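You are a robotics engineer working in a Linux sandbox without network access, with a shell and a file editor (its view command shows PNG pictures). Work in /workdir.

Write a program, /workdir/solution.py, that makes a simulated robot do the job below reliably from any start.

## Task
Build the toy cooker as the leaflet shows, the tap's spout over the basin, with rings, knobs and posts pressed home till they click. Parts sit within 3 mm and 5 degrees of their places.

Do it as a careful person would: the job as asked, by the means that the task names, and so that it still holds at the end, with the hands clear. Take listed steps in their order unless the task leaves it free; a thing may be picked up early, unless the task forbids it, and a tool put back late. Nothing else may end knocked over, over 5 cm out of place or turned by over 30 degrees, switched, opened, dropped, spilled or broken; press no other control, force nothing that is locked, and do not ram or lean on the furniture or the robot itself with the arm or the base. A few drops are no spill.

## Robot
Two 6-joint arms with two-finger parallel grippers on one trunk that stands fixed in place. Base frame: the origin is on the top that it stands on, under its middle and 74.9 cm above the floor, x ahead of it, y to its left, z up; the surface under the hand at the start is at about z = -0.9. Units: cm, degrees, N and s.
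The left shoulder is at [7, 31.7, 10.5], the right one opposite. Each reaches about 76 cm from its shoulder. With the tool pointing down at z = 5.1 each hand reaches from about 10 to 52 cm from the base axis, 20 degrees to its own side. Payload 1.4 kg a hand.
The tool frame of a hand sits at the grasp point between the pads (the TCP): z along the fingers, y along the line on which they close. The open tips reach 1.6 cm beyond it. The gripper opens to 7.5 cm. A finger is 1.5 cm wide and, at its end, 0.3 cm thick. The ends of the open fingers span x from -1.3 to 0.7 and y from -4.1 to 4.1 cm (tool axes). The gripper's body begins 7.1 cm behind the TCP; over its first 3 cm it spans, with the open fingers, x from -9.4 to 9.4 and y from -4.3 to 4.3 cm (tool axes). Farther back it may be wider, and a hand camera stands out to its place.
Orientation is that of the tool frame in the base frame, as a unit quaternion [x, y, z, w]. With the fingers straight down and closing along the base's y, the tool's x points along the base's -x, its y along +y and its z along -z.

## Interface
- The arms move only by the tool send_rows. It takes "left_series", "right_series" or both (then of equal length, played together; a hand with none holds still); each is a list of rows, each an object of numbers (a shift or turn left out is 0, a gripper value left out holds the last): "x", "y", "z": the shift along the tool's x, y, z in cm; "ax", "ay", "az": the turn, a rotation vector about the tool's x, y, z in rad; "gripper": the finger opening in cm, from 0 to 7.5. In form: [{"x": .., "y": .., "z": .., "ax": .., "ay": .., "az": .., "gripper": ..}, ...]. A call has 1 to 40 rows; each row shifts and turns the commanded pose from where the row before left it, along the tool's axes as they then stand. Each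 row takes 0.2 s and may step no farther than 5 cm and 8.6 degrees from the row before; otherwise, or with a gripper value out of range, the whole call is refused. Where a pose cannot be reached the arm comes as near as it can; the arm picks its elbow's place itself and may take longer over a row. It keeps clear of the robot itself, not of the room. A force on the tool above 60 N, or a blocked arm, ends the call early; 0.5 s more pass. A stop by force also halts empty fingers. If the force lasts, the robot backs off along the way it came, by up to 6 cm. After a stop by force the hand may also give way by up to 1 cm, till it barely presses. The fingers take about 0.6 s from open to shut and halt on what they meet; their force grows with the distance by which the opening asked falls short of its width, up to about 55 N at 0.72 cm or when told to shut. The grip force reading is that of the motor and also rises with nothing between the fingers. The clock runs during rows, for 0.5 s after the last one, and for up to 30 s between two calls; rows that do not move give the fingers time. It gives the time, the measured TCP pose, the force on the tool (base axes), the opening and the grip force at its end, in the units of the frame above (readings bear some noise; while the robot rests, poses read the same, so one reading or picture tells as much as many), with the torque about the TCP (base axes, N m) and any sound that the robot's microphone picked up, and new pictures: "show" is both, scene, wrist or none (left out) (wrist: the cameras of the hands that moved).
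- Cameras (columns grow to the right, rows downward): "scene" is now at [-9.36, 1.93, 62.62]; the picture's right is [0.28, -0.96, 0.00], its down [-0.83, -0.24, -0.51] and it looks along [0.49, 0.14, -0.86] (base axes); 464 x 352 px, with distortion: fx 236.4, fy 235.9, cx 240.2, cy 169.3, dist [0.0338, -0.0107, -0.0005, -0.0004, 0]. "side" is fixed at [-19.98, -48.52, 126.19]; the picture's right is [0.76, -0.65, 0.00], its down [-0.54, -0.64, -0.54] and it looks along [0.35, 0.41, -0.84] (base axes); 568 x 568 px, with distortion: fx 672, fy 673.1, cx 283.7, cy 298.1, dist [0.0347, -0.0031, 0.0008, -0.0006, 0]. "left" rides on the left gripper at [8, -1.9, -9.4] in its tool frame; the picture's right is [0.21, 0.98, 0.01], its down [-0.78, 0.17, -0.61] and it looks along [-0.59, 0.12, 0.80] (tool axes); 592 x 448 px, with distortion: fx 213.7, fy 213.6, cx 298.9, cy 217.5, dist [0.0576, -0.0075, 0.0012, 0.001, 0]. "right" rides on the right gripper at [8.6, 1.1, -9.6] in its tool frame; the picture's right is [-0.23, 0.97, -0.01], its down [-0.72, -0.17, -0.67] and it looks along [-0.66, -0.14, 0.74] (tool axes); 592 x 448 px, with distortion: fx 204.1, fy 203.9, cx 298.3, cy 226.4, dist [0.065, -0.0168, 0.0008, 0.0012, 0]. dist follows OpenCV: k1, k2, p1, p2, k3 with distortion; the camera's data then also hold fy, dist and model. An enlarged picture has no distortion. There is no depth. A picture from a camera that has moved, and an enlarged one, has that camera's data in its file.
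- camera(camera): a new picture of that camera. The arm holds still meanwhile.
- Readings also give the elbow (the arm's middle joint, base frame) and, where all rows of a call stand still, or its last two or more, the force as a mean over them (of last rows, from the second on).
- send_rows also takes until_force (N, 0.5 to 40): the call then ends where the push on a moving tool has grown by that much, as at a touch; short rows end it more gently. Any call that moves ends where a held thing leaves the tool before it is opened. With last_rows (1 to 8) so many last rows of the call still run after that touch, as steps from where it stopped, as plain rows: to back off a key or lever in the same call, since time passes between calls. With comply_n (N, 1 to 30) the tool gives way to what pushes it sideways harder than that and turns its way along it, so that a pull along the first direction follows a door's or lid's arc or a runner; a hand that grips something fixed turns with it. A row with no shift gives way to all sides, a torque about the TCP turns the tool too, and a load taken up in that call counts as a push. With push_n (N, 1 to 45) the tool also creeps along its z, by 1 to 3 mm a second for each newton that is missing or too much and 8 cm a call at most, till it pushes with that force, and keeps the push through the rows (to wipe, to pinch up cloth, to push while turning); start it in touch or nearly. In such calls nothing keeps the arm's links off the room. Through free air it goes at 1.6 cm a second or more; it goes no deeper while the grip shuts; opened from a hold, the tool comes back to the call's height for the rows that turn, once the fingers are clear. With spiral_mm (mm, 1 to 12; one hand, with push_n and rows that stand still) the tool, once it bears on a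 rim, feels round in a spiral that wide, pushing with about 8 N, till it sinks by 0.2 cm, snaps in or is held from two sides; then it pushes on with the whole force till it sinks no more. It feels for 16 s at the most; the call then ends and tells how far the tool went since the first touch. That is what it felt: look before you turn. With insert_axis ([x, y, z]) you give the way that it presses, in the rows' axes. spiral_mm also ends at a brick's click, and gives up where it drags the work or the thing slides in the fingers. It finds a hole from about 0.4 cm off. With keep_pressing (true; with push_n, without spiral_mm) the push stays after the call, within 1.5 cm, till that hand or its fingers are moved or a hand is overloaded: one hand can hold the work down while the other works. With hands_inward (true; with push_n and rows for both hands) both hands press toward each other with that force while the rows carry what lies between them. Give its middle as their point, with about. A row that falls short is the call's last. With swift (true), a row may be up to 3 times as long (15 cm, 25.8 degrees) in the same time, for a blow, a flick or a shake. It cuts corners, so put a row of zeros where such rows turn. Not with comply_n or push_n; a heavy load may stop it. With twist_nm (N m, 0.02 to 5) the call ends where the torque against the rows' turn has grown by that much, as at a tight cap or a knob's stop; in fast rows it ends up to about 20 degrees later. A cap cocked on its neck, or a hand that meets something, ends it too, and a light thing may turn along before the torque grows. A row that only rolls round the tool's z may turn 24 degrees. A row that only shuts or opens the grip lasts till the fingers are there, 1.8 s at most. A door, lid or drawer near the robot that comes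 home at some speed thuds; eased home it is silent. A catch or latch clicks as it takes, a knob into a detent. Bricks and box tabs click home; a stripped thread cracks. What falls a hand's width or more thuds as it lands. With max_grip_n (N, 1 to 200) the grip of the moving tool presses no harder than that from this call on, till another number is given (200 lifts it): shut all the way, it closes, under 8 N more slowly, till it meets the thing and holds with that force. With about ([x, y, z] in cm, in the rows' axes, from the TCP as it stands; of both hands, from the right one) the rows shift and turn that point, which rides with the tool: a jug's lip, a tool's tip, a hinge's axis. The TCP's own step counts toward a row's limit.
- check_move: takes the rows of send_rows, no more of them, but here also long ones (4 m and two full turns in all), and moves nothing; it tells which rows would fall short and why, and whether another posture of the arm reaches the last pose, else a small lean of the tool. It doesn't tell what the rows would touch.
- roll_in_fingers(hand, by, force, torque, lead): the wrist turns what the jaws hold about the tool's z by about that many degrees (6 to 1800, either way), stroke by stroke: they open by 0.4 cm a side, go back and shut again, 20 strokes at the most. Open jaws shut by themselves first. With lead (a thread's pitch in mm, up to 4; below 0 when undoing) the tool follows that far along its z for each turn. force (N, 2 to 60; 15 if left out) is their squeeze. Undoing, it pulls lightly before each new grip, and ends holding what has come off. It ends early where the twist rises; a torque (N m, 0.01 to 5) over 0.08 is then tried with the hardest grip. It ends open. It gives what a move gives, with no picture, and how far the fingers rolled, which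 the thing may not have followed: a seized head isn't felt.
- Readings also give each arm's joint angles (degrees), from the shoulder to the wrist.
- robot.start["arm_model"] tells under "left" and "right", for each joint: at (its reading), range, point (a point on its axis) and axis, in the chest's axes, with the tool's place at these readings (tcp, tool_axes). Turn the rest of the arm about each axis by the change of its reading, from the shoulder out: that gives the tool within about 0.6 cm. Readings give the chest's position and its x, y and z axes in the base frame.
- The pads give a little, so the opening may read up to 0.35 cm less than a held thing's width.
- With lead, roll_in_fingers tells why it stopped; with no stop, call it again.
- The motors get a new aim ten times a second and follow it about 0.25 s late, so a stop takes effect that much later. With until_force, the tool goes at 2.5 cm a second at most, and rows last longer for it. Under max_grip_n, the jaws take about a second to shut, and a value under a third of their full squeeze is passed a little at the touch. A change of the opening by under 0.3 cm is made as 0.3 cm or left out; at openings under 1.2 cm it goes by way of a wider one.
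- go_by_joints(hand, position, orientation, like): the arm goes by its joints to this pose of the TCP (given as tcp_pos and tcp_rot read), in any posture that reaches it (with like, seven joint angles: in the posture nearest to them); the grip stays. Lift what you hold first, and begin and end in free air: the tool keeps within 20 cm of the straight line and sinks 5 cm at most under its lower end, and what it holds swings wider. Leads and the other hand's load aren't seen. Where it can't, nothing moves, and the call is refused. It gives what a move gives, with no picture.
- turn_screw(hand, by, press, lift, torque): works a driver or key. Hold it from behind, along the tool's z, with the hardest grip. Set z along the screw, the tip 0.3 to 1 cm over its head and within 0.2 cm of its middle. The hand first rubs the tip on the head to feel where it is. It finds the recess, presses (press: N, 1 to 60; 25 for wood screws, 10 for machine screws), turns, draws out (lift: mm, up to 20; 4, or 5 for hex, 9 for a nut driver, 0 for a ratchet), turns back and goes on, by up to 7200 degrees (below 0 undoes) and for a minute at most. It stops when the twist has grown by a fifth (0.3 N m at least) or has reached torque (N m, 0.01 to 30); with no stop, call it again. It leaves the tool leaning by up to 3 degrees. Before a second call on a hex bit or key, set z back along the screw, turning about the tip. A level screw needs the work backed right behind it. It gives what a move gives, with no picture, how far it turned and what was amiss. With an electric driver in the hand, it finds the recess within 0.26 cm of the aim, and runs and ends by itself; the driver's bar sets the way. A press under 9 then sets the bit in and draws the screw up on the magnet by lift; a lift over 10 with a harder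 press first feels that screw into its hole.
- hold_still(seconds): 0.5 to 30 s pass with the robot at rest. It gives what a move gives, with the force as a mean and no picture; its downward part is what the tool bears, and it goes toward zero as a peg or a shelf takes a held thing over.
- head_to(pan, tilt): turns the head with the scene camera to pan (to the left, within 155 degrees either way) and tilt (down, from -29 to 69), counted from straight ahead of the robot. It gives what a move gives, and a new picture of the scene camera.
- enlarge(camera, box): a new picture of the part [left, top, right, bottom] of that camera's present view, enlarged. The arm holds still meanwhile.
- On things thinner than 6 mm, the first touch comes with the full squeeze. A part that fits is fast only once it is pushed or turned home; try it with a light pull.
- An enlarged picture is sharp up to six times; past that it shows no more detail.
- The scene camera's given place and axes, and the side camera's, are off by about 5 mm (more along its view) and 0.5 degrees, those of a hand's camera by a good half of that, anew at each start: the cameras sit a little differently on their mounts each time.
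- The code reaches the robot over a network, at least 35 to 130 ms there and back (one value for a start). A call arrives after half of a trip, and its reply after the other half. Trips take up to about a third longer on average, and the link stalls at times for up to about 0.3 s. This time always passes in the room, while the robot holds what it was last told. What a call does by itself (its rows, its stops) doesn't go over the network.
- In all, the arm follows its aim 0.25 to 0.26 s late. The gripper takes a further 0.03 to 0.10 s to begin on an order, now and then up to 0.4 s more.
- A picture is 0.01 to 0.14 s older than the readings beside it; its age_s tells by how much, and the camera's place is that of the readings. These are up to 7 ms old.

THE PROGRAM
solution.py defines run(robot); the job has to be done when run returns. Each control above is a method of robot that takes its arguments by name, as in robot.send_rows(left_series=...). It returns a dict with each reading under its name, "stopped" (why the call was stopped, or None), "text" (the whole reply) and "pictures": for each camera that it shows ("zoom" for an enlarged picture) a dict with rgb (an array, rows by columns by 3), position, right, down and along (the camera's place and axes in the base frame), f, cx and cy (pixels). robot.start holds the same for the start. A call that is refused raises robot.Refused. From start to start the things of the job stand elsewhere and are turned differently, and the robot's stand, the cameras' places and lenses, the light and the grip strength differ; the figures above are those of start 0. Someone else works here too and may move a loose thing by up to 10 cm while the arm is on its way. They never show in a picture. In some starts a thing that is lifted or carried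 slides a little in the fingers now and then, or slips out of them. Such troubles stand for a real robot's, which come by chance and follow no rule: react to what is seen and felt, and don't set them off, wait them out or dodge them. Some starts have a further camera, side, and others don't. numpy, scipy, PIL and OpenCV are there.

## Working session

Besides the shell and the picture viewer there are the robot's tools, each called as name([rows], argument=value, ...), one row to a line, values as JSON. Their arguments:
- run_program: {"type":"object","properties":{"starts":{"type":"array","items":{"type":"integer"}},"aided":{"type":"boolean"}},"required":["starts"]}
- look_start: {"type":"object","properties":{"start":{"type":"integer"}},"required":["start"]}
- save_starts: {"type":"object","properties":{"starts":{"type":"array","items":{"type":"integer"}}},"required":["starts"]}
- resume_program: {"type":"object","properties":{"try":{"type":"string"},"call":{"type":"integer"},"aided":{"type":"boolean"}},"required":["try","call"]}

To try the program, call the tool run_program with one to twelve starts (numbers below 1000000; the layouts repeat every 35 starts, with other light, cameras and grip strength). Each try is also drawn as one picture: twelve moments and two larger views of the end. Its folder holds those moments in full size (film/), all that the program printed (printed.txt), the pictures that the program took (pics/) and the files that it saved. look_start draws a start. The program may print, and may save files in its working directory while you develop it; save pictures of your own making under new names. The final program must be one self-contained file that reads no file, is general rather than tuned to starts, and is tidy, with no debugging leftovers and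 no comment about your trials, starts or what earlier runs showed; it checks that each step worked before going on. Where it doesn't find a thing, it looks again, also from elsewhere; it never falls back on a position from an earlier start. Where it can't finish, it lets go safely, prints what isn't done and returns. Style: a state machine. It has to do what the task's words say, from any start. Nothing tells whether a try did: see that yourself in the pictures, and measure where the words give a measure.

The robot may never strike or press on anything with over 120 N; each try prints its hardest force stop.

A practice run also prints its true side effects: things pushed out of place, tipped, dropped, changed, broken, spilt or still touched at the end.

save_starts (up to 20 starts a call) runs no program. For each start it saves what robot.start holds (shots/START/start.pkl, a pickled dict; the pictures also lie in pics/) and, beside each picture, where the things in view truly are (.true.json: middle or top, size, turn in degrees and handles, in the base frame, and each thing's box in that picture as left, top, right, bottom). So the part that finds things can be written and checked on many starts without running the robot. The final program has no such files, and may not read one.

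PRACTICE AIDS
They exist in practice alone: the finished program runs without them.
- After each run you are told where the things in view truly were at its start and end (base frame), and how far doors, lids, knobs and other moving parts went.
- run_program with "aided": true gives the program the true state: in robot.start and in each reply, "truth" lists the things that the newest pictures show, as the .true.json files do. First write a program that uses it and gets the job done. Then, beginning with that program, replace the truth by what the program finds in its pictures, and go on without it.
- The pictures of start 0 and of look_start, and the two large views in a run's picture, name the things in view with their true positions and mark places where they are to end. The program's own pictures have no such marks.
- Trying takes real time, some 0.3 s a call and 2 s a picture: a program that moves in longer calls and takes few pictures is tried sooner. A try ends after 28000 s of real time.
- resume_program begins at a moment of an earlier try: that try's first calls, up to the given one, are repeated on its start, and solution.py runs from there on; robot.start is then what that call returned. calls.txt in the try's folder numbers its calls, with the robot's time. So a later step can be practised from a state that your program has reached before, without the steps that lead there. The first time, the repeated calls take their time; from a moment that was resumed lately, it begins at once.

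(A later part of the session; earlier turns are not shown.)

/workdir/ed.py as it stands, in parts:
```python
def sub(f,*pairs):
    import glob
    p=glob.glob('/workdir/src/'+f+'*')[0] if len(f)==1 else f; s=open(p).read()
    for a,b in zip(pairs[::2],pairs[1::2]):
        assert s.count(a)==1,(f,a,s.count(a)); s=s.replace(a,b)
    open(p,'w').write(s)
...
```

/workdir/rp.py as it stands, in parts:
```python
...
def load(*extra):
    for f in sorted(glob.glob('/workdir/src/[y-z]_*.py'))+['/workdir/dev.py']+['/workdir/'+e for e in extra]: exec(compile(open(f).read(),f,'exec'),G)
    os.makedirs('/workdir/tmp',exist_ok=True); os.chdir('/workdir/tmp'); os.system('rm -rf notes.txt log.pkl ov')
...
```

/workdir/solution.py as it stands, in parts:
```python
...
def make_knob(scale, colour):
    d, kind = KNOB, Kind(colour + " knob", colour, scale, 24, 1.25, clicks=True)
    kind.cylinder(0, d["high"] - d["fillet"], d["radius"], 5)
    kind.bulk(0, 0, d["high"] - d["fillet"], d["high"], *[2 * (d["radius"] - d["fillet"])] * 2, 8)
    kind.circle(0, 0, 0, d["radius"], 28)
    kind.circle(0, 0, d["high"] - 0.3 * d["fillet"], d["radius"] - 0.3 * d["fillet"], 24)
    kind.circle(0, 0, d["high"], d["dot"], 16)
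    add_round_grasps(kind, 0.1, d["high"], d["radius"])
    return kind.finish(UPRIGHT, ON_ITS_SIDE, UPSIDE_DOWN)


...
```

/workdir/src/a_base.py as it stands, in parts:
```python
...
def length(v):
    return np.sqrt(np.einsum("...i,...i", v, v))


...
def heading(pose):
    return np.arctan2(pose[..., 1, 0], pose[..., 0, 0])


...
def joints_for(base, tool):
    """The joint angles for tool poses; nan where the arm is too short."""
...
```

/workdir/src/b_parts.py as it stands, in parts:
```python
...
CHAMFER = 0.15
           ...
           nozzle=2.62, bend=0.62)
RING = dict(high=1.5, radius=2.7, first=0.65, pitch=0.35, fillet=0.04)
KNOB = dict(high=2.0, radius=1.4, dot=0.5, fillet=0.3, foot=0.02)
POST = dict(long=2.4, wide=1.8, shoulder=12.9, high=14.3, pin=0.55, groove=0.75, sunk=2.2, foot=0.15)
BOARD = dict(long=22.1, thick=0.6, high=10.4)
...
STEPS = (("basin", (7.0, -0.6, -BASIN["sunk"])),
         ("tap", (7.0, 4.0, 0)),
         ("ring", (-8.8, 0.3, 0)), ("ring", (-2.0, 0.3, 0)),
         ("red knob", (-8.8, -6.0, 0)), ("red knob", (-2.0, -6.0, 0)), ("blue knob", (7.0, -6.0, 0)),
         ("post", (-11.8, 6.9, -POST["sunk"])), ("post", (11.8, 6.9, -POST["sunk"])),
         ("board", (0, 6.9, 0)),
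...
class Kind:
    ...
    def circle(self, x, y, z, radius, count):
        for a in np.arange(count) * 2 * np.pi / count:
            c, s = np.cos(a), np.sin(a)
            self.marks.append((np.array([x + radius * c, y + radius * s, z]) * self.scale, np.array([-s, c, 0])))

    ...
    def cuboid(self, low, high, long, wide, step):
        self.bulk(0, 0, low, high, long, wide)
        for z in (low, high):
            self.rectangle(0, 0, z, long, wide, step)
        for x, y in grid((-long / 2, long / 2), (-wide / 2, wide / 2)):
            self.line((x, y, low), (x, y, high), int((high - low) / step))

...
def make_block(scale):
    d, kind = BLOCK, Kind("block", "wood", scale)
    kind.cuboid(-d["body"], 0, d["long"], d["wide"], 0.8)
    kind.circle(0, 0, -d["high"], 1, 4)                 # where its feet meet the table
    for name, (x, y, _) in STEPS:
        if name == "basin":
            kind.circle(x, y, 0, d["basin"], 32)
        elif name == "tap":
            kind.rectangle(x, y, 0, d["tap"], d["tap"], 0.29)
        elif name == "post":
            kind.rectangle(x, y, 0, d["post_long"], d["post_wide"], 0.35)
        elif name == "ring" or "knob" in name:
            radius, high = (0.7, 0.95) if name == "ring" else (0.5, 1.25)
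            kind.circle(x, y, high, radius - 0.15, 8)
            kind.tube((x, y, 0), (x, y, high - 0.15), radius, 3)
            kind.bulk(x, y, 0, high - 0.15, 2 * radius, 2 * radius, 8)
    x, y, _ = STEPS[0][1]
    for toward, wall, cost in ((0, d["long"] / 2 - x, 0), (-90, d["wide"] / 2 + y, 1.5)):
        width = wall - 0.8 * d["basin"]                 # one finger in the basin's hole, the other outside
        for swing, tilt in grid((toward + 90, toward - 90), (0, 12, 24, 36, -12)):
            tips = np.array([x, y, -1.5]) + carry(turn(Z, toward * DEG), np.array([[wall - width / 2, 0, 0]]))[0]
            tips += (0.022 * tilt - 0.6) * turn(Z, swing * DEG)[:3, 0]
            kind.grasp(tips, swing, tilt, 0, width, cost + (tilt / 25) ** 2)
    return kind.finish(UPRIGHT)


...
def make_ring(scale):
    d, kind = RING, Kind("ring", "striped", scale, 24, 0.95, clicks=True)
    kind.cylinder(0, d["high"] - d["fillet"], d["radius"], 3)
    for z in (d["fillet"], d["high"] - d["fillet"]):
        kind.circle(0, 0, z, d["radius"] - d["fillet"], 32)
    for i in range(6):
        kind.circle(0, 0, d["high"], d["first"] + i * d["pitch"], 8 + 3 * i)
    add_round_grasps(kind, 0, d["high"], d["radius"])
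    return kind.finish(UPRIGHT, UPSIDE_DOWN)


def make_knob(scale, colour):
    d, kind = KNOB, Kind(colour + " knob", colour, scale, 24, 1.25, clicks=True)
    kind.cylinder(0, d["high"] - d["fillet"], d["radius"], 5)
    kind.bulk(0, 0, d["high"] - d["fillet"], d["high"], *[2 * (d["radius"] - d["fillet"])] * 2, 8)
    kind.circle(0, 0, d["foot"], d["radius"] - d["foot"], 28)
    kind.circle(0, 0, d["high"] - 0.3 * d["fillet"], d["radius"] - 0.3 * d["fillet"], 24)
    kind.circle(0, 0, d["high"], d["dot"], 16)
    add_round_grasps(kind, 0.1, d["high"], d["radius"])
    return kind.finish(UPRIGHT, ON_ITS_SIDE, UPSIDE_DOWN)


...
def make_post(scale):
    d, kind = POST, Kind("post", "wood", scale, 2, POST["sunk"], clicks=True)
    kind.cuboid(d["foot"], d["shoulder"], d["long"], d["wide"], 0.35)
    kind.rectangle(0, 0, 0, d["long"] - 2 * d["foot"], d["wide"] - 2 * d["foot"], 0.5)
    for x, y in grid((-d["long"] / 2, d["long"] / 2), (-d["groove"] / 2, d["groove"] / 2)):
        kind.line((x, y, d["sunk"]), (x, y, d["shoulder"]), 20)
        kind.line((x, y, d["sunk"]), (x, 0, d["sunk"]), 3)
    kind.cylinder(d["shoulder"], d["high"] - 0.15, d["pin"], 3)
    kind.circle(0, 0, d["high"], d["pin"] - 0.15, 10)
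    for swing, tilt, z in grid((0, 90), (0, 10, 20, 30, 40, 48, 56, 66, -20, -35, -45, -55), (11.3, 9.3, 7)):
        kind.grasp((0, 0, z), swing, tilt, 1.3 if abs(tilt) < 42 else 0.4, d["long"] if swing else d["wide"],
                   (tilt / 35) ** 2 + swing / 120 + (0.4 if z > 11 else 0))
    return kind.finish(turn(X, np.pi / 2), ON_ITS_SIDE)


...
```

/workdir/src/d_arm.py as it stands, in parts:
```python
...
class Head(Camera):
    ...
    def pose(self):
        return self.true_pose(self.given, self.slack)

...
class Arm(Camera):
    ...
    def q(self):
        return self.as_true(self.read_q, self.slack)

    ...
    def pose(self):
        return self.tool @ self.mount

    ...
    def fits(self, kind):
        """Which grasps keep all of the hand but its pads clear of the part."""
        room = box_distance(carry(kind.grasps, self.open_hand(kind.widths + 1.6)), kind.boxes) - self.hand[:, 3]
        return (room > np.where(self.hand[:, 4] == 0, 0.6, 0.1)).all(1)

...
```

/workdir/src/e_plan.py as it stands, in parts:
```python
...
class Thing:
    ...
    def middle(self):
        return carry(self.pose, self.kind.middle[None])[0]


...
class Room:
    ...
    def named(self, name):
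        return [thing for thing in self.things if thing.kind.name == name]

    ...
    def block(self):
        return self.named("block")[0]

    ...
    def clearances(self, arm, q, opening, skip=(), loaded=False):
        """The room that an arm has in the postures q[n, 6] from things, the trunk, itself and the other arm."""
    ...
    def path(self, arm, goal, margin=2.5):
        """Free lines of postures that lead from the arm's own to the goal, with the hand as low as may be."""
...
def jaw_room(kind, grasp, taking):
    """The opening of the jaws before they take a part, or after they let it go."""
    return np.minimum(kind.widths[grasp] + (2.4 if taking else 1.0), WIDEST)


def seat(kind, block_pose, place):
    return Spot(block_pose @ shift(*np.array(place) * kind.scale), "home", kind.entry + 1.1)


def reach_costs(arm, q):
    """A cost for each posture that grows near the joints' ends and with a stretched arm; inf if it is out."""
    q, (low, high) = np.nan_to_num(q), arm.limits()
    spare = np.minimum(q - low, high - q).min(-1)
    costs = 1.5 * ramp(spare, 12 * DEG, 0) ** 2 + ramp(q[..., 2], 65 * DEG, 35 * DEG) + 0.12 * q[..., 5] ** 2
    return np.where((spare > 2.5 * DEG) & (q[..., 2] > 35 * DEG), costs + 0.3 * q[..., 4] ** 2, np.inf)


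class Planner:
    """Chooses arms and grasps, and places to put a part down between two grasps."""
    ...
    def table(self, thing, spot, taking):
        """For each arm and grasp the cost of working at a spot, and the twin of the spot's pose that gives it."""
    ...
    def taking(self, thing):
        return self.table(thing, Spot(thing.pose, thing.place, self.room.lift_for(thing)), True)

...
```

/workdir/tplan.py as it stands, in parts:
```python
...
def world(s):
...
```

```bash
cd /workdir && cat src/g_hands.py src/z_job.py dev.py x1.py build.py ed.py
```

```text
# ---------------------------------------------------------------- handling the parts

class Handling:
    """The skills of the hands, each of which measures before it acts and checks what it did."""

    def __init__(self, room, head):
        self.room, self.head = room, head

    def block_plays(self, frame, reach=0.25):
        built = self.room.at("home", "socket")
        return [Play([self.room.block] + built, frame, 0.1, 0.15), sliding([self.room.block] + built, reach, 3 * reach, 0)]

    # -- taking a part

    def locate(self, arm, thing):
        """Measures, from close by, a part that is to be taken."""
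        room = self.room
        pictures = [arm.zoom(carry(thing.pose, thing.kind.corners), 2.0)]
        if thing.place == "table":
            things, plays = [thing], [sliding([thing], 0.45, 20 / thing.kind.radius, 0.15)]
        elif thing.place == "rest":
            things = room.named("rest") + room.at("rest")
            plays = [sliding(things, 0.4, 1.0, 0.15)] + [leaning(other, 1.5) for other in room.at("rest")]
            pictures.append(arm.look())
        else:
            things, plays = [room.block, thing], self.block_plays(arm.tool) + [leaning(thing, 1.0)]
            pictures.append(arm.look())
        fit = Fit(pictures, things, plays, room.things).search(things, 7).search([thing], 5).polish()
        note("locate", thing.kind.name, "q %.2f c %.2f" % (fit.quality(thing), fit.colour(thing)), change(fit, thing)); overlay(fit, "%03d_locate" % pictures[0].call)  #D
        if fit.quality(thing) < 0.3 or fit.colour(thing) < 0.1:
            fit.undo()
            raise Trouble(f"the {thing.kind.name} is not where it was")

    def take(self, thing, move):
        arm, kind = move.arm, thing.kind
        hold = inverse(thing.pose) @ move.source @ kind.grasps[move.grasp]
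        arm.set_jaws(jaw_room(kind, move.grasp, True))
        arm.hover(thing.pose @ hold @ shift(z=-3.5))
        self.locate(arm, thing)
        arm.descend(thing.pose @ hold @ shift(z=-3.5))
        arm.slide(thing.pose @ hold @ shift(z=-2))
        arm.settle(0.15, 1)
        self.locate(arm, thing)
        arm.slide(thing.pose @ hold)
        arm.settle(0.1, 3)
        note("at grasp", untwist(inverse(thing.pose @ hold) @ arm.tool) / np.repeat((1, DEG), 3))  #D
        arm.set_jaws(0, kind.squeeze)
        note("width", arm.opening, kind.widths[move.grasp], untwist(inverse(thing.pose @ hold) @ arm.tool) / np.repeat((1, DEG), 3))  #D
        if not -0.45 < arm.opening - kind.widths[move.grasp] < 0.35 or arm.opening < 0.15:
            arm.set_jaws(jaw_room(kind, move.grasp, True))
            raise Trouble(f"the fingers did not get hold of the {kind.name}")
        miss = untwist(inverse(arm.tool) @ thing.pose @ hold) * (1, 0, 1, 0, 1, 0)      # the pads square the part up
        lift = self.room.lift_for(thing)
        arm.load, arm.grip, thing.place = thing, twist(miss) @ inverse(hold), "hand"
        arm.slide(shift(z=lift) @ arm.target, 0.6)
        arm.rise(2)

    def let_go(self, arm, place):
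        thing = arm.load
        arm.set_jaws(arm.opening + 1.2)
        arm.load, thing.place = None, place
        arm.slide(arm.target @ shift(z=-4))

    # -- putting it down

    def guides(self, kind):
        """The parts on the block that take a part of this kind."""
        return [post for post in self.room.named("post") if post.place == "home" and kind.name in ("board", "plank")]

    def seat_for(self, kind, on_block):
        """Where a part has to go, which for the board and the plank follows the tops of the posts."""
        block, posts = self.room.block, self.guides(kind)
        if len(posts) < 2:
            return block.pose @ on_block
        left, right = sorted(((inverse(block.pose) @ post.pose @ shift(z=POST["shoulder"] * kind.scale))[:3, 3]
                              for post in posts), key=lambda top: top[0])
        middle = shift(*(left + right)[:2] / 2) @ turn(Z, np.arctan2(*(right - left)[1::-1]))
        return block.pose @ middle @ shift(*-on_block[:2, 3]) @ on_block

    def measure(self, arm, thing, on_block):
        """Measures the block, and a part in the hand or on the block, in the same pictures."""
        room, kind, guides = self.room, thing.kind, self.guides(thing.kind)
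        near = np.vstack([carry(pose, kind.corners) for pose in (thing.pose, room.block.pose @ on_block)])
        pictures = [arm.look(), arm.zoom(near[near[:, 2] < near[:, 2].min() + 11], 1.2), self.head.zoom(near, 3)]
        plays = self.block_plays(arm.tool) + [leaning(post, 0.4) for post in guides]
        plays.append(Play(pictures[-1:], room.block.pose, 0.25, 0.3))
        if thing.place == "hand":
            plays.append(Play([thing], arm.tool, (0.15, 0.06, 0.15), (0.8, 2.5, 0.8)))
        else:
            plays.append(Play([thing], thing.pose @ shift(z=kind.entry / 2), (0.1, 0.1, 0.3), 1.5))
        fit = Fit(pictures, [room.block, thing] + guides, plays, room.things)
        fit.search([room.block], 6).search([thing], 6).polish(0.15)
        note("measure q %.2f %.2f n %d %d" % (fit.quality(room.block), fit.quality(thing), len(fit.matches[room.block]), len(fit.matches[thing])), "blk", change(fit, room.block), "part", change(fit, thing)); overlay(fit, "%03d_measure" % pictures[0].call)  #D
        if fit.quality(room.block) < 0.4:
            fit.undo()
            raise Trouble("the block is not where it was")
        if thing.place == "hand":
            arm.grip = inverse(arm.tool) @ thing.pose
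        return fit.quality(thing)

    def put_down(self, arm, pose):
        thing = arm.load
        arm.hover(shift(z=2) @ pose @ inverse(arm.grip))
        arm.descend(shift(z=0.5) @ pose @ inverse(arm.grip))
        for _ in range(3):
            arm.step_down(0.35)
        self.let_go(arm, "table")
        thing.pose = pose

    def enter(self, arm, seat):
        """Lowers the part onto its seat in small steps; tells whether it went in."""
        thing, mouth = arm.load, shift(z=arm.load.kind.entry) @ seat
        arm.slide(shift(z=0.75) @ mouth @ inverse(arm.grip), 0.4)
        for _ in range(22):
            height = thing.pose[2, 3] - mouth[2, 3]
            note("  enter", untwist(inverse(mouth) @ thing.pose) / np.repeat((1, DEG), 3), "%.2f" % (arm.tool[2, 3] - arm.target[2, 3]), arm.force)  #D
            if height < -0.45 or arm.tool[2, 3] - arm.target[2, 3] > 1.3:
                break
            arm.step_down(0.15 if height > 0.1 else 0.3)
        return height < -0.45

    def push_home(self, arm, seat):
        """Pushes the part down, harder and harder if it has to click; tells whether it got there."""
        thing, kind, clicks = arm.load, arm.load.kind, arm.clicks
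        arm.slide(shift(*(thing.pose - seat)[:3, 3]) @ seat @ inverse(arm.grip))
        for _ in range(30):
            height = thing.pose[2, 3] - seat[2, 3] - kind.drop
            note("  lower", untwist(inverse(seat) @ thing.pose) / np.repeat((1, DEG), 3), "%.2f" % (arm.tool[2, 3] - arm.target[2, 3]), arm.force)  #D
            if height < 0 or arm.tool[2, 3] - arm.target[2, 3] > 1.0:
                break
            arm.step_down(np.clip(height, 0.4, 0.9))
        if kind.clicks:
            arm.slide(shift(*(thing.pose - seat)[:3, 3]) @ seat @ inverse(arm.grip))
            for force in (6, 12, 19, 26, 33, 40, 46, 50):
                more = np.clip(arm.force + (0, 0, -force), (-3, -3, -9), 3) * (0.6, 0.6, 1)
                arm.lean(arm.lead + 0.8 * arm.stray() + arm.lead_for(more, thing.pose[:3, 3]), 0.6)
                note("  push", force, untwist(inverse(seat) @ thing.pose) / np.repeat((1, DEG), 3), arm.force, arm.reply[arm.side + "_moment"], arm.clicks - clicks)  #D
                if arm.clicks > clicks:
                    break
        arm.relax()

    def insert(self, arm, spot):
        room, thing, kind = self.room, arm.load, arm.load.kind
        on_block = inverse(room.block.pose) @ spot.pose
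        arm.hover(shift(z=spot.lift) @ spot.pose @ inverse(arm.grip), 4)
        self.measure(arm, thing, on_block)
        for aside in [(0, 0)] * 2 + list(0.16 * halo(np.array([0, 0, 1.0]), 5)[:, :2]):
            arm.descend(shift(z=spot.lift) @ self.seat_for(kind, on_block) @ inverse(arm.grip))
            self.measure(arm, thing, on_block)
            seat = self.seat_for(kind, on_block)
            if self.enter(arm, shift(*aside) @ seat):
                self.push_home(arm, seat)
                self.let_go(arm, spot.place)
                thing.pose = seat
                self.measure(arm, thing, on_block)
                note("SEATED", kind.name, untwist(inverse(room.block.pose @ on_block) @ thing.pose) / np.repeat((1, DEG), 3))  #D
                return
            arm.relax()
            arm.rise(2)
        raise Trouble(f"the {kind.name} does not go in")


# ---------------------------------------------------------------- the job

State = Enum("State", "PARK ORIENT CALIBRATE SURVEY ARRANGE CHOOSE TAKE PLACE RECOVER FINISH GIVE_UP DONE")


class Job:
    """The state machine: each state is a method that does its work and returns the next state."""

    def __init__(self, robot):
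        self.robot, self.room = robot, Room()
        self.room.arms = [Arm(robot, self.room, side) for side in ARM_BASES]
        self.head = Head(robot, self.room)
        self.finder, self.planner = Finder(self.room), Planner(self.room)
        self.handling = Handling(self.room, self.head)
        self.kinds, self.steps, self.thing, self.move = {}, list(STEPS), None, None
        self.state = State.PARK

    def run(self):
        while self.state is not State.DONE:
            snapshot(self)  #D
            try:
                self.state = getattr(self, self.state.name.lower())()
            except (Trouble, self.robot.Refused) as trouble:
                note("TROUBLE", trouble)  #D
                self.state = State.DONE

    def stow(self, but=None):
        for arm in self.room.arms:
            if arm is not but and abs(arm.aim - STOWED).max() > 8 * DEG:
                arm.rise(3)
                arm.travel(STOWED)

    def park(self):
        """Lifts both hands clear of whatever they start next to, and folds the arms out of the head's view."""
        for arm in self.room.arms:
            arm.rise(12)
            for q in np.r_[arm.aim[0], STOWED[1:3], arm.aim[3:]], STOWED:
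                arm.swing(np.linspace(arm.aim, q, 60))
            arm.resync()
        return State.ORIENT

    def orient(self):
        """Finds the table and the large things, well enough to move about."""
        room, views = self.room, self.head.look_round()
        self.finder.map_table(views)
        room.things = []
        for make in (make_block, make_leaflet):
            room.things.append(self.finder.find_sized(make, views, self.head)[0])
        kinds = make_kinds(room.block.kind.scale)
        room.things += self.finder.find([(kinds["rest"], np.eye(4))] + rest_places(kinds), kinds["rest"].lies, views, self.head) or []
        self.finder.map_clutter(views)
        return State.CALIBRATE

    def calibrate(self):
        room, block = self.room, self.room.block
        calibration = Calibration(room, self.head, block)
        calibration.add(self.head, self.head.zoom(carry(block.pose, block.kind.corners), 2), 0.3, 0.3)
        for arm in room.arms:
            for q in calibration.postures(arm, 10):
                arm.travel(q, 5)
                seen = len(calibration.sightings[arm])
                picture = arm.look() if seen < 2 else arm.zoom(carry(block.pose, block.kind.corners), 2.5)
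                calibration.add(arm, picture, 0.4 + 1.6 / (seen + 1), 0.8 + 2.7 / (seen + 1))
            arm.travel(STOWED, 5)
        for arm in room.arms: note(arm.side, arm.offsets / DEG, arm.mount_error[:3], untwist(inverse(arm.given_base) @ arm.base) / np.repeat((1, DEG), 3), arm.backlash / DEG)  #D
        note("chi", (calibration.misses(calibration.values)[len(calibration.values):].reshape(-1, 6) ** 2).sum(1).round(0), "L", block.kind.scale * 27, room.table)  #D
        self.kinds = make_kinds(block.kind.scale)
        room.things = [block]
        return State.SURVEY

    def survey(self):
        room, kinds = self.room, self.kinds
        self.stow()
        views = self.head.look_round()
        self.finder.map_table(views)
        room.things.append(self.finder.find_sized(make_leaflet, views, self.head)[0])
        room.things += self.finder.find([(kinds["rest"], np.eye(4))] + rest_places(kinds), kinds["rest"].lies, views, self.head) or []
        for name in ("plank", "ring", "ring", "red knob", "red knob", "blue knob", "basin", "tap"):
            kind = kinds[name]
            found = self.finder.find([(kind, np.eye(4))], kind.lies if name == "tap" else kind.lies[:1], views, self.head) or []
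            note(name, [t.middle for t in found])  #D
            room.things += found
        self.finder.map_clutter(views)
        return State.CHOOSE

    def choose(self):
        if not self.steps:
            self.stow()
            return State.DONE
        name, place = self.steps[0]
        goal = seat(self.kinds[name], self.room.block.pose, place)
        ways = [(*self.planner.route(thing, goal, {}), thing) for thing in self.room.named(name) if thing.place != "home"]
        cost, self.move, self.thing = min(ways, key=lambda way: way[0], default=(np.inf, None, None))
        if not np.isfinite(cost):
            note("NO WAY", name)
            self.steps.pop(0)
            return State.CHOOSE
        note("CHOSE", name, "%.1f" % cost, self.move.arm.side, self.move.grasp, self.move.target.place, "tilt %.0f" % np.degrees(np.arccos(-self.thing.kind.grasps[self.move.grasp][2, 2])))  #D
        return State.TAKE

    def take(self):
        self.stow(but=self.move.arm)
        self.handling.take(self.thing, self.move)
        return State.PLACE

    def place(self):
        arm, spot = self.move.arm, self.move.target
        if spot.place == "table":
            self.handling.put_down(arm, spot.pose)
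        else:
            self.handling.insert(arm, spot)
        if spot.place == "home":
            self.steps.pop(0)
        self.stow()
        return State.CHOOSE


def run(robot):
    Job(robot).run()


# ================================================================ DEV ONLY
import pickle, time, os, sys, traceback
np.set_printoptions(precision=2,suppress=True,linewidth=200)
_LOG=[]; _T0=[0]
def note(*a):
    with open('notes.txt','a') as f: print('[%d %.0f]'%(len(_LOG)-1+_BASE[0],time.process_time()-_T0[0]),*a,file=f)
class Recorder:
    def __init__(s,robot):
        s._r=robot; s.start=robot.start; s.Refused=robot.Refused; _T0[0]=time.process_time(); s._add('start',{},robot.start)
    def _add(s,n,k,r):
        for c,p in r.get('pictures',{}).items(): p['call']=len(_LOG)+_BASE[0]
        e=(n,k,{a:({c:{x:y for x,y in p.items() if x!='rgb'} for c,p in b.items()} if a=='pictures' else b) for a,b in r.items()})
        _LOG.append(e)
        with open('log.pkl','ab') as f: pickle.dump(e,f)
    def __getattr__(s,n):
        def f(**k):
            try: r=getattr(s._r,n)(**k)
            except s.Refused as e: note('REFUSED',n,str(e)[:300]); raise
            s._add(n,k,r)
            if r.get('stopped'): note('STOPPED',r['stopped'])
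            if r.get('heard'): note('HEARD',r['heard'])
            return r
        return f
def true_things():
    out=[]
    for n,k,r in _LOG[::-1]:
        if r.get('truth'): return r['truth']
    return out
def overlay(fit,name,things=None):
    os.makedirs('ov',exist_ok=True)
    for j,p in enumerate(fit.pictures):
        im=p.rgb[:,:,::-1].copy(); k=2 if p.warp.any() else 1.3; im=cv2.resize(im,None,fx=k,fy=k,interpolation=cv2.INTER_CUBIC)
        for pic,t,pts,nr in fit.sights(things or fit.things,400):
            if pic is p:
                u=p.pixels(carry(t.pose,pts)); d,c=p.seek(u,nr,np.full(len(u),3.0))
                for a,dd,cc in zip(u,d,c): cv2.circle(im,tuple(np.round(((a+.5)*k-.5)*16).astype(int)),14,(0,255,0) if cc>.4 and abs(dd)<1.2 else (255,0,255),-1,cv2.LINE_AA,4)
        cv2.imwrite('ov/%s_%d.jpg'%(name,j),im,[1,88])
_pinit=Picture.__init__
def _pi(s,data,*a): _pinit(s,data,*a); s.call=data.get('call',-1)
Picture.__init__=_pi
def guarded(f):
    def g(robot):
        try: f(robot)
        except Exception: note(traceback.format_exc()); print('CRASH')
    return g
def change(fit,t):
    a=fit.start[t]@shift(*t.kind.middle); b=t.pose@shift(*t.kind.middle)
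    return np.r_[(b-a)[:3,3],untwist(b@inverse(a))[3:]/DEG]
class _P(pickle.Pickler):
    def persistent_id(s,o):
        if isinstance(o,type) and globals().get(o.__name__) is o and o.__module__==Thing.__module__: return ('cls',o.__name__)
        t=type(o).__name__
        if t=='Recorder': return ('robot',)
        if t=='Kind': return ('kind',o.name,float(o.scale))
        if t=='State': return ('state',o.name)
        if t=='Picture': return ('none',)
def snapshot(job):
    os.makedirs('st',exist_ok=True); note('==',job.state.name)
    with open('st/%04d_%s.pkl'%(len(_LOG)-1+_BASE[0],job.state.name),'wb') as f:
        c=job.room.clutter; job.room.clutter=None; _P(f).dump(job); job.room.clutter=c
    if globals().get('STOP') and STOP(job): raise SystemExit
def restore(f,robot):
    cache={}
    class U(pickle.Unpickler):
        def persistent_load(s,p):
            if p[0]=='cls': return globals()[p[1]]
            if p[0]=='robot': return robot
            if p[0]=='state': return State[p[1]]
            if p[0]=='kind':
                if p[1]=='leaflet': return make_leaflet(p[2])
                if p[2] not in cache: cache[p[2]]=make_kinds(p[2])
                return cache[p[2]][p[1]]
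    job=U(open(f,'rb')).load(); job.room.set_clutter(job.room.heights); return job
_BASE=[0]
def run(robot):
    robot=Recorder(robot)
    try:
        if globals().get('RESUME'):
            _BASE[0]=int(os.path.basename(RESUME)[:4]); job=restore(RESUME,robot)
            if globals().get('PATCH'): PATCH(job)
        else: job=Job(robot)
        globals()['JOB']=job; job.run()
    except SystemExit: pass
    except Exception: note(traceback.format_exc()); print('CRASH')
_ji=Job.__init__
def _j(s,robot):
    _ji(s,robot)
    if robot.start['truth'][0]['centre'][0]==30.3: del s.steps[1]
Job.__init__=_j
"""build.py [dev] [extra files]: concatenates src into solution.py"""
import sys,glob
a=sys.argv[1:]; fs=sorted(glob.glob('/workdir/src/[a-z]_*.py'))
text=''.join(open(f).read() for f in fs)
if a and a[0]=='dev': text+=''.join(open(f).read() for f in ['/workdir/dev.py']+a[1:])
else: text=''.join(l for l in text.splitlines(True) if not l.rstrip().endswith('#D'))
open('/workdir/solution.py','w').write(text); compile(text,'solution.py','exec'); print(len(text.splitlines()),'lines')
def sub(f,*pairs):
    import glob
    p=glob.glob('/workdir/src/'+f+'*')[0] if len(f)==1 else f; s=open(p).read()
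    for a,b in zip(pairs[::2],pairs[1::2]):
        assert s.count(a)==1,(f,a,s.count(a)); s=s.replace(a,b)
    open(p,'w').write(s)
def redef(f,name,text):
    """replace a def/class (by its header start, incl. indentation) with text"""
    import glob,re
    p=glob.glob('/workdir/src/'+f+'*')[0]; L=open(p).read().split('\n')
    i=[k for k,l in enumerate(L) if l.startswith(name)]; assert len(i)==1,(name,i); i=i[0]
    ind=len(name)-len(name.lstrip()); j=i+1
    while j<len(L) and (not L[j].strip() or len(L[j])-len(L[j].lstrip())>ind): j+=1
    while not L[j-1].strip(): j-=1
    new=text.strip('\n').split('\n') if text.strip() else []
    if not new:
        while j<len(L) and not L[j].strip() and not L[i-1].strip(): i-=1
    open(p,'w').write('\n'.join(L[:i]+new+L[j:]))
```

```bash
cd /workdir && ls runs runs/014_start12 runs/014_start12/film | head -80; cat pa.py tplan.py lib.py tr.py; df -h . | tail -1
```

```text
runs:
003_start0
004_start0
005_start0
006_start12
006_start2
006_start22
006_start25
006_start3
006_start5
007_start0
007_start15
007_start19
007_start7
008_start12
008_start5
009_start0
009_start1
009_start12
010_start12
011_start28
011_start5
012_start12
013_start12
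014_start12
014_start27

runs/014_start12:
calls.txt
film
film.png
log.pkl
notes.txt
ov
pics
printed.txt
solution.py
st

runs/014_start12/film:
00_0s.png
01_27s.png
02_56s.png
03_96s.png
04_149s.png
05_193s.png
06_247s.png
07_343s.png
08_454s.png
09_554s.png
10_617s.png
11_713s.png
"""pa.py: helpers to get pictures + job state at a call of a run"""
from rp import *
class Run:
    def __init__(s,d):
        s.d=os.path.abspath(d if d.startswith('/') else '/workdir/runs/'+d); s.L=readlog(s.d)
        if 'restore' not in G: load()
        s.snaps=sorted(glob.glob(s.d+'/st/*.pkl'),key=lambda f:(os.path.basename(f)[:4],os.path.getmtime(f))); s.base=int(os.path.basename(s.snaps[0])[:4])
    def job(s,call):
        f=[x for x in s.snaps if int(os.path.basename(x)[:4])<=call][-1]; job=G['restore'](f,None)
        for i in range(int(os.path.basename(f)[:4])+1,call+1):
            n,k,r=s.L[i-s.base]
            for a in job.room.arms:
                if a.side+'_series' in k: a.read(r)
            if n=='head_to': job.head.given=given_pose(r['pictures']['scene'])
        return job
    def pic(s,call,job=None):
        job=job or s.job(call); n,k,r=s.L[call-s.base]; name=k.get('camera','scene')
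        cam=job.head if name=='scene' else [a for a in job.room.arms if a.side==name][0]
        return cam.develop(list(withrgb(r)['pictures'].values())[0])
    def truth(s,call):
        for i in range(call-s.base,-1,-1):
            if s.L[i][2].get('truth'): return s.L[i][2]['truth']
from lib import *
from tr import truth
def world(s):
    Tt=truth(s); g=lambda n:[x for x in Tt if x['name']==n]
    b=g('toy cooker block')[0]; sc=b['size'][0]/27; z0=b['foot_top_z'][0]; K=make_kinds(sc); room=Room(); room.table=z0
    def at(t,kind,lie=0,dz=0,dy=0): return shift(*t['centre'][:2],z0+dz)@turn(Z,(t['yaw']+dy)*DEG)
    names={'toy cooker block':'block','parts rest':'rest','toy sink basin':'basin','toy tap':'tap','toy hob ring':'ring','red toy knob':'red knob','blue toy knob':'blue knob','grooved post':'post','tiled back board':'board','red toy plank':'plank'}
    H=np.zeros(room.CELLS[:2]); P=grid(np.arange(room.CELLS[0]),np.arange(room.CELLS[1]),[0])+room.CORNER
    for t in Tt:
        if t['name'] in names:
            k=K[names[t['name']]]; M=at(t,k)
            if k.name in('post','board'): room.things.append(Thing(k,shift(z=.6*sc)@M,'rest'))
            else: room.things.append(Thing(k,M@k.lies[(2 if s==8 else s%2) if k.name=='tap' else 0]))
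        elif t['name']=='leaflet': room.things.append(Thing(make_leaflet(t['size'][0]/42),at(t,0)))
        else:
            l=carry(inverse(at(t,0)),P); H[((abs(l[:,0])<t['size'][0]/2)&(abs(l[:,1])<t['size'][1]/2)).reshape(H.shape)]=t['size'][2]+3
    room.set_clutter(H)
    R=types.SimpleNamespace(start=pickle.load(open(f"/workdir/shots/{s}/start.pkl","rb"))); room.arms=[Arm(R,room,h) for h in ARM_BASES]
    for a in room.arms: a.read_q=a.aim=STOWED
    return room,K,sc
if __name__=='__main__':
  for s in (map(int,sys.argv[1:]) if sys.argv[1:] else range(35)):
    t0=time.time(); room,K,sc=world(s); pl=Planner(room); blk=[t for t in room.things if t.kind.name=='block'][0]; out=[]
    c0=pl.building_cost(blk,blk.pose,STEPS); P=pl.better_stand(blk,STEPS); pre='%3.0f'%c0
    if P is not None:
        c,arm,g,aside=pl.drag(blk,P); pre+='>%2.0f %s(%3.0f,%3.0f,%3.0f)%s'%(pl.building_cost(blk,P,STEPS,aside),arm.side[0],*(P-blk.pose)[:2,3],np.degrees(heading(inverse(blk.pose)@P)),''.join(t.kind.name[:2] for t in aside))
        for t in aside:
            c,m=pl.way_aside(t,[Thing(blk.kind,p) for p in blend(blk.pose,P,np.linspace(0,1,4))],{})
            if np.isfinite(c): t.pose=m.target.pose
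            else: pre+='!'
        blk.pose=P
    t1=time.time()-t0; B=blk.pose
    for name,p in STEPS:
        goal=seat(K[name],B,p); cand=[t for t in room.things if t.kind.name==name and t.place!='home']
        rs=[(pl.route(t,goal,{}),t) for t in cand]; r,t=min(rs,key=lambda r:r[0][0])
        if np.isfinite(r[0]): m=r[1]; out.append('%s%s%.0f/%d'%(m.arm.side[0].upper(),{'home':'','table':'t','socket':'s'}[m.target.place],r[0],np.degrees(np.arccos(-K[name].grasps[m.grasp][2,2]))))
        else: out.append('**'+name[:5])
        t.pose=goal.pose; t.place='home'
    print('%2d %-28s'%(s,pre),' '.join('%-5s'%o for o in out),'%.0f/%.0fs'%(t1,time.time()-t0),flush=True)
"""dev: load the src modules into one namespace"""
import os,glob,sys,types,pickle,json,time
os.environ['OMP_NUM_THREADS']=os.environ['OPENBLAS_NUM_THREADS']='1'
for _f in sorted(glob.glob('/workdir/src/[a-x]_*.py')): exec(compile(open(_f).read(),_f,'exec'),globals())
np.set_printoptions(precision=2,suppress=True,linewidth=200)
G=globals()
import json,glob,pickle,numpy as np
def truth(s):
    best=[]
    for c in ('side','scene','left','right'):
        try: t=json.load(open(f'shots/{s}/pics/000_{c}.true.json'))['things']
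        except FileNotFoundError: continue
        for x in t:
            if not any(x['name']==y['name'] and x['centre']==y['centre'] for y in best): best.append(x)
    return best
if __name__=='__main__':
    for s in range(35):
        T=truth(s)
        g=lambda n:[x for x in T if x['name']==n]
        f=lambda x:'(%.0f,%.0f)'%tuple(x['centre'][:2])
        fy=lambda x:'(%.0f,%.0f,%.0f)'%(*x['centre'][:2],x['yaw'])
        print(s,'blk',*[fy(x) for x in g('toy cooker block')],'rest',*[fy(x) for x in g('parts rest')],'tap',*[fy(x)+str(x['tilt']) for x in g('toy tap')],'plk',*[fy(x) for x in g('red toy plank')],'bas',*[f(x) for x in g('toy sink basin')],'rng',*[f(x) for x in g('toy hob ring')],'rk',*[f(x) for x in g('red toy knob')],'bk',*[f(x) for x in g('blue toy knob')], len(T))
/dev/vda        252G  1.9G   80G   3% /
```

View /workdir/start0/pics/000_side.png

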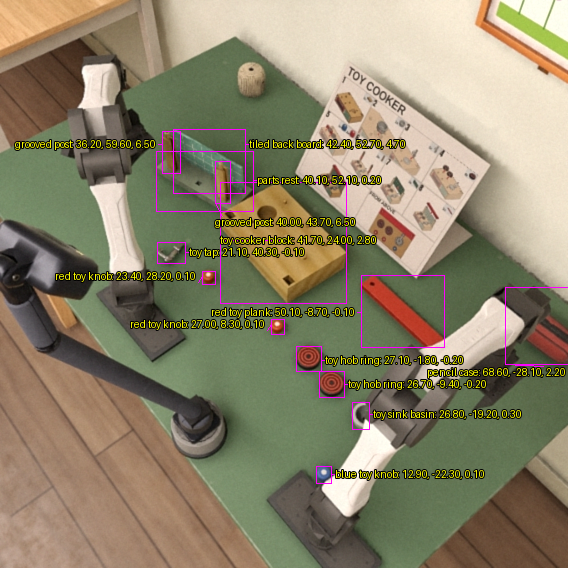

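```bash
cd /workdir && grep -n "CHOSE post" runs/014_start12/notes.txt; awk '/CHOSE post/{f=1} f' runs/014_start12/notes.txt | cut -c1-170 | head -60; cat rp.py
```

```text
231:[376 45] CHOSE post 1.6 left 10 home tilt 30
[376 45] CHOSE post 1.6 left 10 home tilt 30
[376 45] == TAKE
[380 45] locate post q 0.63 c 0.98 [ 0.03 -0.09 -0.02 -0.46  1.17 -0.45]
[385 46] locate post q 0.62 c 0.98 [-0.02 -0.02  0.06  0.22 -0.02 -0.4 ]
[389 46] at grasp [-0.02  0.02  0.07  0.03  0.05  0.09]
[390 46] width 1.69 1.7707295033021122 [-0.    0.01  0.08  0.24  0.03  0.27]
[392 46] == PLACE
[396 47] measure q 0.87 0.68 n 164 172 blk [ 0.06 -0.27 -0.07  0.    0.   -0.15] part [ 0.03  0.1   0.05 -0.27 -0.05  0.12]
[400 47] measure q 0.82 0.72 n 117 170 blk [ 0.03 -0.03 -0.03 -0.01 -0.05 -0.08] part [ 0.01 -0.01 -0.   -0.04 -0.04 -0.09]
[401 47]   enter [-0.27  0.06  0.4  -0.26  0.54 -0.11] -0.35 [ 0.5 -1.2  0.7]
[402 47]   enter [-0.14  0.09  0.15 -0.05  0.21 -0.13] -0.45 [ 1.  -1.4 -0.1]
[403 47]   enter [-0.03  0.04  0.05  0.05  0.16 -0.12] -0.40 [ 0.8 -2.4  1.2]
[404 47]   enter [ 0.03  0.02 -0.1   0.14 -0.29  0.38] -0.25 [ 0.6 -1.6  1.2]
[405 47]   enter [-0.01 -0.02 -0.24  0.09 -0.23  0.21] -0.09 [-0.9  2.1 -0.8]
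[406 47]   enter [ 0.05  0.   -0.34  0.17 -0.31  0.18] 0.11 [-2.4  2.9 -1.2]
[407 47]   enter [-0.02 -0.05 -0.72 -0.18  0.19  0.18] 0.03 [-0.6 -1.6  0.6]
[408 47]   lower [ 0.01 -0.03  1.54 -0.16  0.17  0.08] -0.10 [ 1.1 -1.  -0.3]
[409 47]   lower [-0.01 -0.02  0.54 -0.1   0.26  0.03] -0.20 [ 1.2 -1.9  0.4]
[410 47]   lower [ 0.01 -0.02  0.32  0.22 -0.14 -0.01] 0.12 [ 1.8 -2.7  3.2]
[411 47]   lower [ 0.05 -0.04  0.27  0.24 -0.3  -0.07] 0.47 [ 1.4 -1.6  3.3]
[412 47]   lower [ 0.02 -0.04  0.27  0.32 -0.38 -0.12] 0.87 [ 0.5 -3.3  6.9]
[413 47]   lower [ 0.06 -0.05  0.16  0.34 -0.54 -0.07] 1.15 [ 1.1 -1.8  3.5]
[415 47]   push 6 [-0.27 -0.6   0.01 -1.08  0.95 -0.35] [-0.3  2.2  7.2] [-0.82, -0.38, 0.05] 0
[416 47]   push 12 [-0.35 -0.69 -0.1  -1.01  0.71 -0.22] [ 2.  -3.3 14.3] [0.36, 0.08, -0.05] 0
[417 47]   push 19 [-0.45 -0.55 -0.19 -0.83  1.07 -0.05] [-1.1  2.5 17.9] [0.14, 0.18, -0.03] 0
[418 47]   push 26 [-0.77 -0.89 -0.93 -1.51  1.76 -0.17] [ 1.7 -3.1 26.3] [0.7, 0.32, -0.21] 0
[419 47]   push 33 [-0.81 -0.87 -1.05 -1.42  1.75 -0.16] [-1.3  3.5 31.5] [0.59, 0.4, -0.13] 0
[420 47]   push 40 [-0.86 -1.13 -1.22 -1.61  1.76 -0.38] [-1.1  1.2 41.2] [0.51, 0.46, -0.27] 0
[421 47] STOPPED stopped in row 8 (left hand): the arm was blocked; the commanded pose is now the measured one
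[421 47] TROUBLE the left arm was stopped: stopped in row 8 (left hand): the arm was blocked; the commanded pose is now the measured one
"""dev: replay a run's log through the current code. rp.py rundir [extra files]"""
from lib import *
def readlog(d):
    L=[]
    with open(d+'/log.pkl','rb') as f:
        while True:
            try: L.append(pickle.load(f))
            except EOFError: break
    by={}
    for f in sorted(glob.glob(d+'/pics/*.png'),key=lambda f:int(os.path.basename(f).split('_')[0])): by.setdefault(f.split('_')[-1][:-4],[]).append(f)
    for n,k,r in L:
        for c,p in r.get('pictures',{}).items():
            if by.get(c): p['file']=by[c].pop(0)
    return L
def withrgb(r):
    r=dict(r); r['pictures']={c:dict(p,rgb=cv2.imread(p['file'])[:,:,::-1].copy()) for c,p in r.get('pictures',{}).items()}; return r
class End(BaseException): pass
class Replay:
    class Refused(Exception): pass
    def __init__(s,d,upto=10**9): s.L=readlog(os.path.abspath(d))[:upto+1]; s.i=0; s.start=withrgb(s.L[0][2])
    def __getattr__(s,n):
        def f(**k):
            s.i+=1
            if s.i>=len(s.L) or s.L[s.i][0]!=n: raise End('%d %s vs %s'%(s.i,n,s.L[s.i][0] if s.i<len(s.L) else None))
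            return withrgb(s.L[s.i][2])
        return f
def load(*extra):
    for f in sorted(glob.glob('/workdir/src/[y-z]_*.py'))+['/workdir/dev.py']+['/workdir/'+e for e in extra]: exec(compile(open(f).read(),f,'exec'),G)
    os.makedirs('/workdir/tmp',exist_ok=True); os.chdir('/workdir/tmp'); os.system('rm -rf notes.txt log.pkl ov')
if __name__=='__main__':
    R=Replay(sys.argv[1]); load(*sys.argv[2:])
    try: G['run'](R)
    except End as e: print('END',e)
    print(open('notes.txt').read()[-3000:])
```

```bash
cd /workdir && cat > /tmp/e.py <<'E'
from ed import *
sub('b','first=0.65, pitch=0.35, fillet=0.04','first=0.645, pitch=0.342, fillet=0.07',
 'dot=0.5, fillet=0.3, foot=0.02)','dot=0.5, fillet=0.46)',
 'shoulder=12.9, high=14.3, pin=0.55, groove=0.75, sunk=2.2, foot=0.15)','shoulder=12.7, high=14.3, pin=0.5, groove=0.665, sunk=2.2)',
 '''    for z in (d["fillet"], d["high"] - d["fillet"]):
        kind.circle(0, 0, z, d["radius"] - d["fillet"], 32)
''','''    kind.circle(0, 0, 0, d["radius"], 32)
    kind.circle(0, 0, d["high"] - d["fillet"], d["radius"] - d["fillet"], 32)
''',
 'kind.circle(0, 0, d["foot"], d["radius"] - d["foot"], 28)','kind.circle(0, 0, 0, d["radius"], 28)',
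 'kind.cuboid(d["foot"], d["shoulder"]','kind.cuboid(CHAMFER, d["shoulder"]',
 'd["long"] - 2 * d["foot"], d["wide"] - 2 * d["foot"]','d["long"] - 2 * CHAMFER, d["wide"] - 2 * CHAMFER',
 'd["high"] - 0.15, d["pin"], 3)','d["high"] - CHAMFER, d["pin"], 3)','d["pin"] - 0.15, 10)','d["pin"] - CHAMFER, 10)',
 'radius - 0.15, 8)','radius - CHAMFER, 8)','(x, y, high - 0.15), radius','(x, y, high - CHAMFER), radius','0, high - 0.15, 2 * radius','0, high - CHAMFER, 2 * radius')
E
PYTHONPATH=. python3 /tmp/e.py; cat > tdiag2.py <<'E'
from tplan import *
for s in map(int,sys.argv[2:]):
    room,K,sc=world(s); pl=Planner(room); t=room.named(sys.argv[1])[0]; B=room.block.pose
    p=dict(STEPS)[sys.argv[1]]
    st=pl.taking(t); en=pl.table(t,seat(t.kind,B,p),False)
    print(s,'at',t.middle,'hd %.0f'%np.degrees(np.arctan2(t.pose[1,2],t.pose[0,2])),'blk',B[:2,3],'%.0f'%np.degrees(heading(B)),'start',np.isfinite(st.costs).sum(1),st.costs.min(1),'end',np.isfinite(en.costs).sum(1),en.costs.min(1), 'endlying',np.isfinite(en.costs[:,:-16]).sum(1))
E
python3 tdiag2.py tap $(seq 0 34)
```

```text
0 at [21.1  40.3  -0.13] hd 12 blk [41.7 24. ] 86 start [8 0] [1.07  inf] end [5 0] [ 0. inf] endlying [0 0]
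1 at [56.9  11.9   0.36] hd -109 blk [33.9 31.9] -81 start [1 0] [1.09  inf] end [5 4] [0.01 0.24] endlying [1 4]
2 at [15.   36.1   0.65] hd 100 blk [42.2  6.3] -76 start [0 0] [inf inf] end [ 2 10] [0.24 0.04] endlying [0 8]
3 at [28.2 17.2  0.3] hd -175 blk [30.8 -3.1] 3 start [13 12] [0.93 1.33] end [4 4] [0.11 0.16] endlying [0 1]
4 at [51.9 33.9  0.6] hd -31 blk [30.9 18.7] -84 start [6 0] [0.95  inf] end [6 7] [0.05 0.22] endlying [2 5]
5 at [40.5  10.8   0.54] hd 51 blk [20.3 -5.2] -89 start [13  3] [1.15 1.04] end [ 6 15] [0.42 0.08] endlying [0 8]
6 at [38.3  13.4   0.13] hd -31 blk [27.4 -5.1] -102 start [0 0] [inf inf] end [ 3 16] [0.24 0.09] endlying [1 9]
7 at [23.9  44.5   0.78] hd -96 blk [35.9 22. ] -101 start [20  0] [0.96  inf] end [5 5] [0.01 0.08] endlying [1 5]
8 at [38.7  44.3   0.75] hd -19 blk [28.2 15.3] 89 start [1 0] [0.08  inf] end [5 1] [0.02 1.16] endlying [0 1]
9 at [40.4  38.6   0.07] hd -22 blk [30.2 18.5] -101 start [4 0] [0.97  inf] end [6 7] [0.02 0.07] endlying [1 4]
10 at [25.9  38.7   0.04] hd 62 blk [35.4 11.5] -26 start [16  0] [0.96  inf] end [0 2] [ inf 0.03] endlying [0 0]
11 at [22.9  63.5   0.13] hd 121 blk [29.1 19.7] -169 start [13  0] [1.04  inf] end [ 8 12] [0.05 0.08] endlying [2 9]
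12 at [16.6  24.1  -0.11] hd 119 blk [30.3 -4.2] 79 start [3 0] [1.19  inf] end [10  9] [0.06 0.24] endlying [5 1]
13 at [28.6  38.2  -0.09] hd -169 blk [26.   7.8] 24 start [9 0] [0.88  inf] end [6 3] [0.04 0.32] endlying [1 1]
14 at [15.3  34.9   0.67] hd 36 blk [29.8 12.3] 28 start [3 0] [1.27  inf] end [6 1] [0.06 1.8 ] endlying [1 1]
15 at [12.9 44.8  0.2] hd 169 blk [30.4 15.6] -96 start [8 0] [1.05  inf] end [ 5 11] [0.04 0.13] endlying [1 5]
16 at [58.9 28.3  0.5] hd -49 blk [30.9 11.8] -2 start [1 0] [1.53  inf] end [8 3] [0.25 0.27] endlying [0 2]
17 at [37.7   0.5   0.45] hd -84 blk [ 29.  -17.6] 174 start [6 5] [0.98 1.01] end [ 6 16] [0.25 0.11] endlying [4 6]
18 at [49.8  46.5   0.55] hd -24 blk [24.4 29.9] -93 start [6 0] [0.98  inf] end [5 5] [0.01 0.05] endlying [0 5]
19 at [42.1  46.7   0.28] hd 119 blk [25.4 26. ] -80 start [19  0] [1.11  inf] end [6 5] [0.04 0.16] endlying [1 5]
20 at [38.1  -7.5   0.41] hd -163 blk [ 23.5 -23.2] 112 start [3 9] [1.13 0.89] end [5 4] [0.01 0.03] endlying [5 0]
21 at [27.8  59.9   0.25] hd 172 blk [27.8  6.9] 10 start [15  0] [1.05  inf] end [7 3] [0.08 0.19] endlying [1 1]
22 at [41.4  16.5  -0.08] hd -153 blk [23.5  4.6] -78 start [5 0] [0.98  inf] end [ 8 13] [0.23 0.06] endlying [0 9]
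23 at [34.1  34.8   0.74] hd -86 blk [38.3 10.6] -146 start [20  0] [1.09  inf] end [7 9] [0.01 0.05] endlying [3 5]
24 at [12.   12.5   0.15] hd -146 blk [34.9 -8.9] -80 start [9 7] [1.12 0.99] end [0 9] [ inf 0.01] endlying [0 5]
25 at [33.3   1.3   0.38] hd -127 blk [17.7 -2.6] -84 start [11  9] [1.11 0.89] end [ 6 16] [0.4  0.08] endlying [0 9]
26 at [17.2 14.2  0.6] hd 162 blk [ 21.  -11.8] -78 start [17 13] [0.95 1.11] end [0 8] [ inf 0.01] endlying [0 3]
27 at [48.1  44.9  -0.12] hd 117 blk [34.  19.1] 169 start [23  0] [1.09  inf] end [15  3] [0.17 0.01] endlying [4 0]
28 at [23.5  22.5   0.16] hd -165 blk [36.1  2.7] 7 start [13  2] [0.94 1.74] end [3 2] [0.15 0.69] endlying [1 1]
29 at [23.6 27.7 -0. ] hd -144 blk [39.3 10.1] -102 start [11  0] [0.95  inf] end [5 8] [0.04 0.18] endlying [1 4]
30 at [37.4  66.1  -0.04] hd 99 blk [40.9 23.6] -124 start [4 0] [0.99  inf] end [5 5] [0. 0.] endlying [1 5]
31 at [42.8  35.4   0.57] hd -91 blk [17.8  6.8] 88 start [25  0] [1.09  inf] end [11  1] [0.21 2.01] endlying [2 1]
32 at [28.4  13.4   0.68] hd 93 blk [23.2 -4.7] -174 start [1 1] [2.96 3.04] end [4 5] [0.01 0.04] endlying [0 0]
33 at [31.7  51.9   0.13] hd 34 blk [30.9  9.6] -106 start [9 0] [0.86  inf] end [ 6 11] [0.04 0.09] endlying [2 5]
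34 at [60.5  21.9  -0.08] hd -151 blk [33.3 12.5] -43 start [3 0] [1.25  inf] end [7 2] [0.4 0. ] endlying [0 0]
```

```bash
cd /workdir && cat > /tmp/c.py <<'E'
import json,cv2,numpy as np,sys
out=[]
for s in sys.argv[2:]:
    import os
    c='side' if os.path.exists(f'shots/{s}/pics/000_side.png') else 'scene'
    t=[x for x in json.load(open(f'shots/{s}/pics/000_{c}.true.json'))['things'] if sys.argv[1] in x['name']]
    if not t:
        c='scene'; t=[x for x in json.load(open(f'shots/{s}/pics/000_{c}.true.json'))['things'] if sys.argv[1] in x['name']]
    if not t: continue
    b=t[0]['box']; im=cv2.imread(f'shots/{s}/pics/000_{c}.png'); r=70 if c=='side' else 50
    im=cv2.resize(cv2.getRectSubPix(im,(2*r,2*r),((b[0]+b[2])/2,(b[1]+b[3])/2)),(300,300),interpolation=cv2.INTER_CUBIC)
    cv2.putText(im,s,(5,20),0,.7,(0,255,255),2); out.append(im)
cv2.imwrite('v/a.png',np.hstack(out))
E
python3 /tmp/c.py tap 2 6 32 10; cat > /tmp/d.py <<'E'
from tplan import *
for s in (2,6,32):
    room,K,sc=world(s); pl=Planner(room); t=room.named('tap')[0]; k=t.kind; arm=room.arms[0]
    tools=t.pose@k.grasps; ok=np.flatnonzero(arm.fits(k)&(tools[:,2,2]<-.5)); q=joints_for(arm.base,tools[ok]); rc=reach_costs(arm,q)
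    print(s,len(k.grasps),arm.fits(k).sum(),[(x.kind.name,x.middle[:2]) for x in room.things if length(x.middle-t.middle)<16])
    for i in np.flatnonzero(np.isfinite(rc))[:14]:
        print('  ',ok[i],'w%.1f'%k.widths[ok[i]],'tilt %.0f'%np.degrees(np.arccos(-tools[ok[i],2,2])),room.clearances(arm,q[i:i+1],jaw_room(k,ok[i],True),[t])[:,0])
E
PYTHONPATH=. python3 /tmp/d.py
```

```text
Traceback (most recent call last):
  File "/tmp/d.py", line 1, in <module>
    from tplan import *
  File "/workdir/tplan.py", line 1, in <module>
    from lib import *
  File "/workdir/lib.py", line 4, in <module>
    for _f in sorted(glob.glob('/workdir/src/[a-x]_*.py')): exec(compile(open(_f).read(),_f,'exec'),globals())
                                                            ~~~~^^^^^^^^^^^^^^^^^^^^^^^^^^^^^^^^^^^^^^^^^^^^^^
  File "/workdir/src/a_base.py", line 9, in <module>
    import cv2
ModuleNotFoundError: No module named 'cv2'
```

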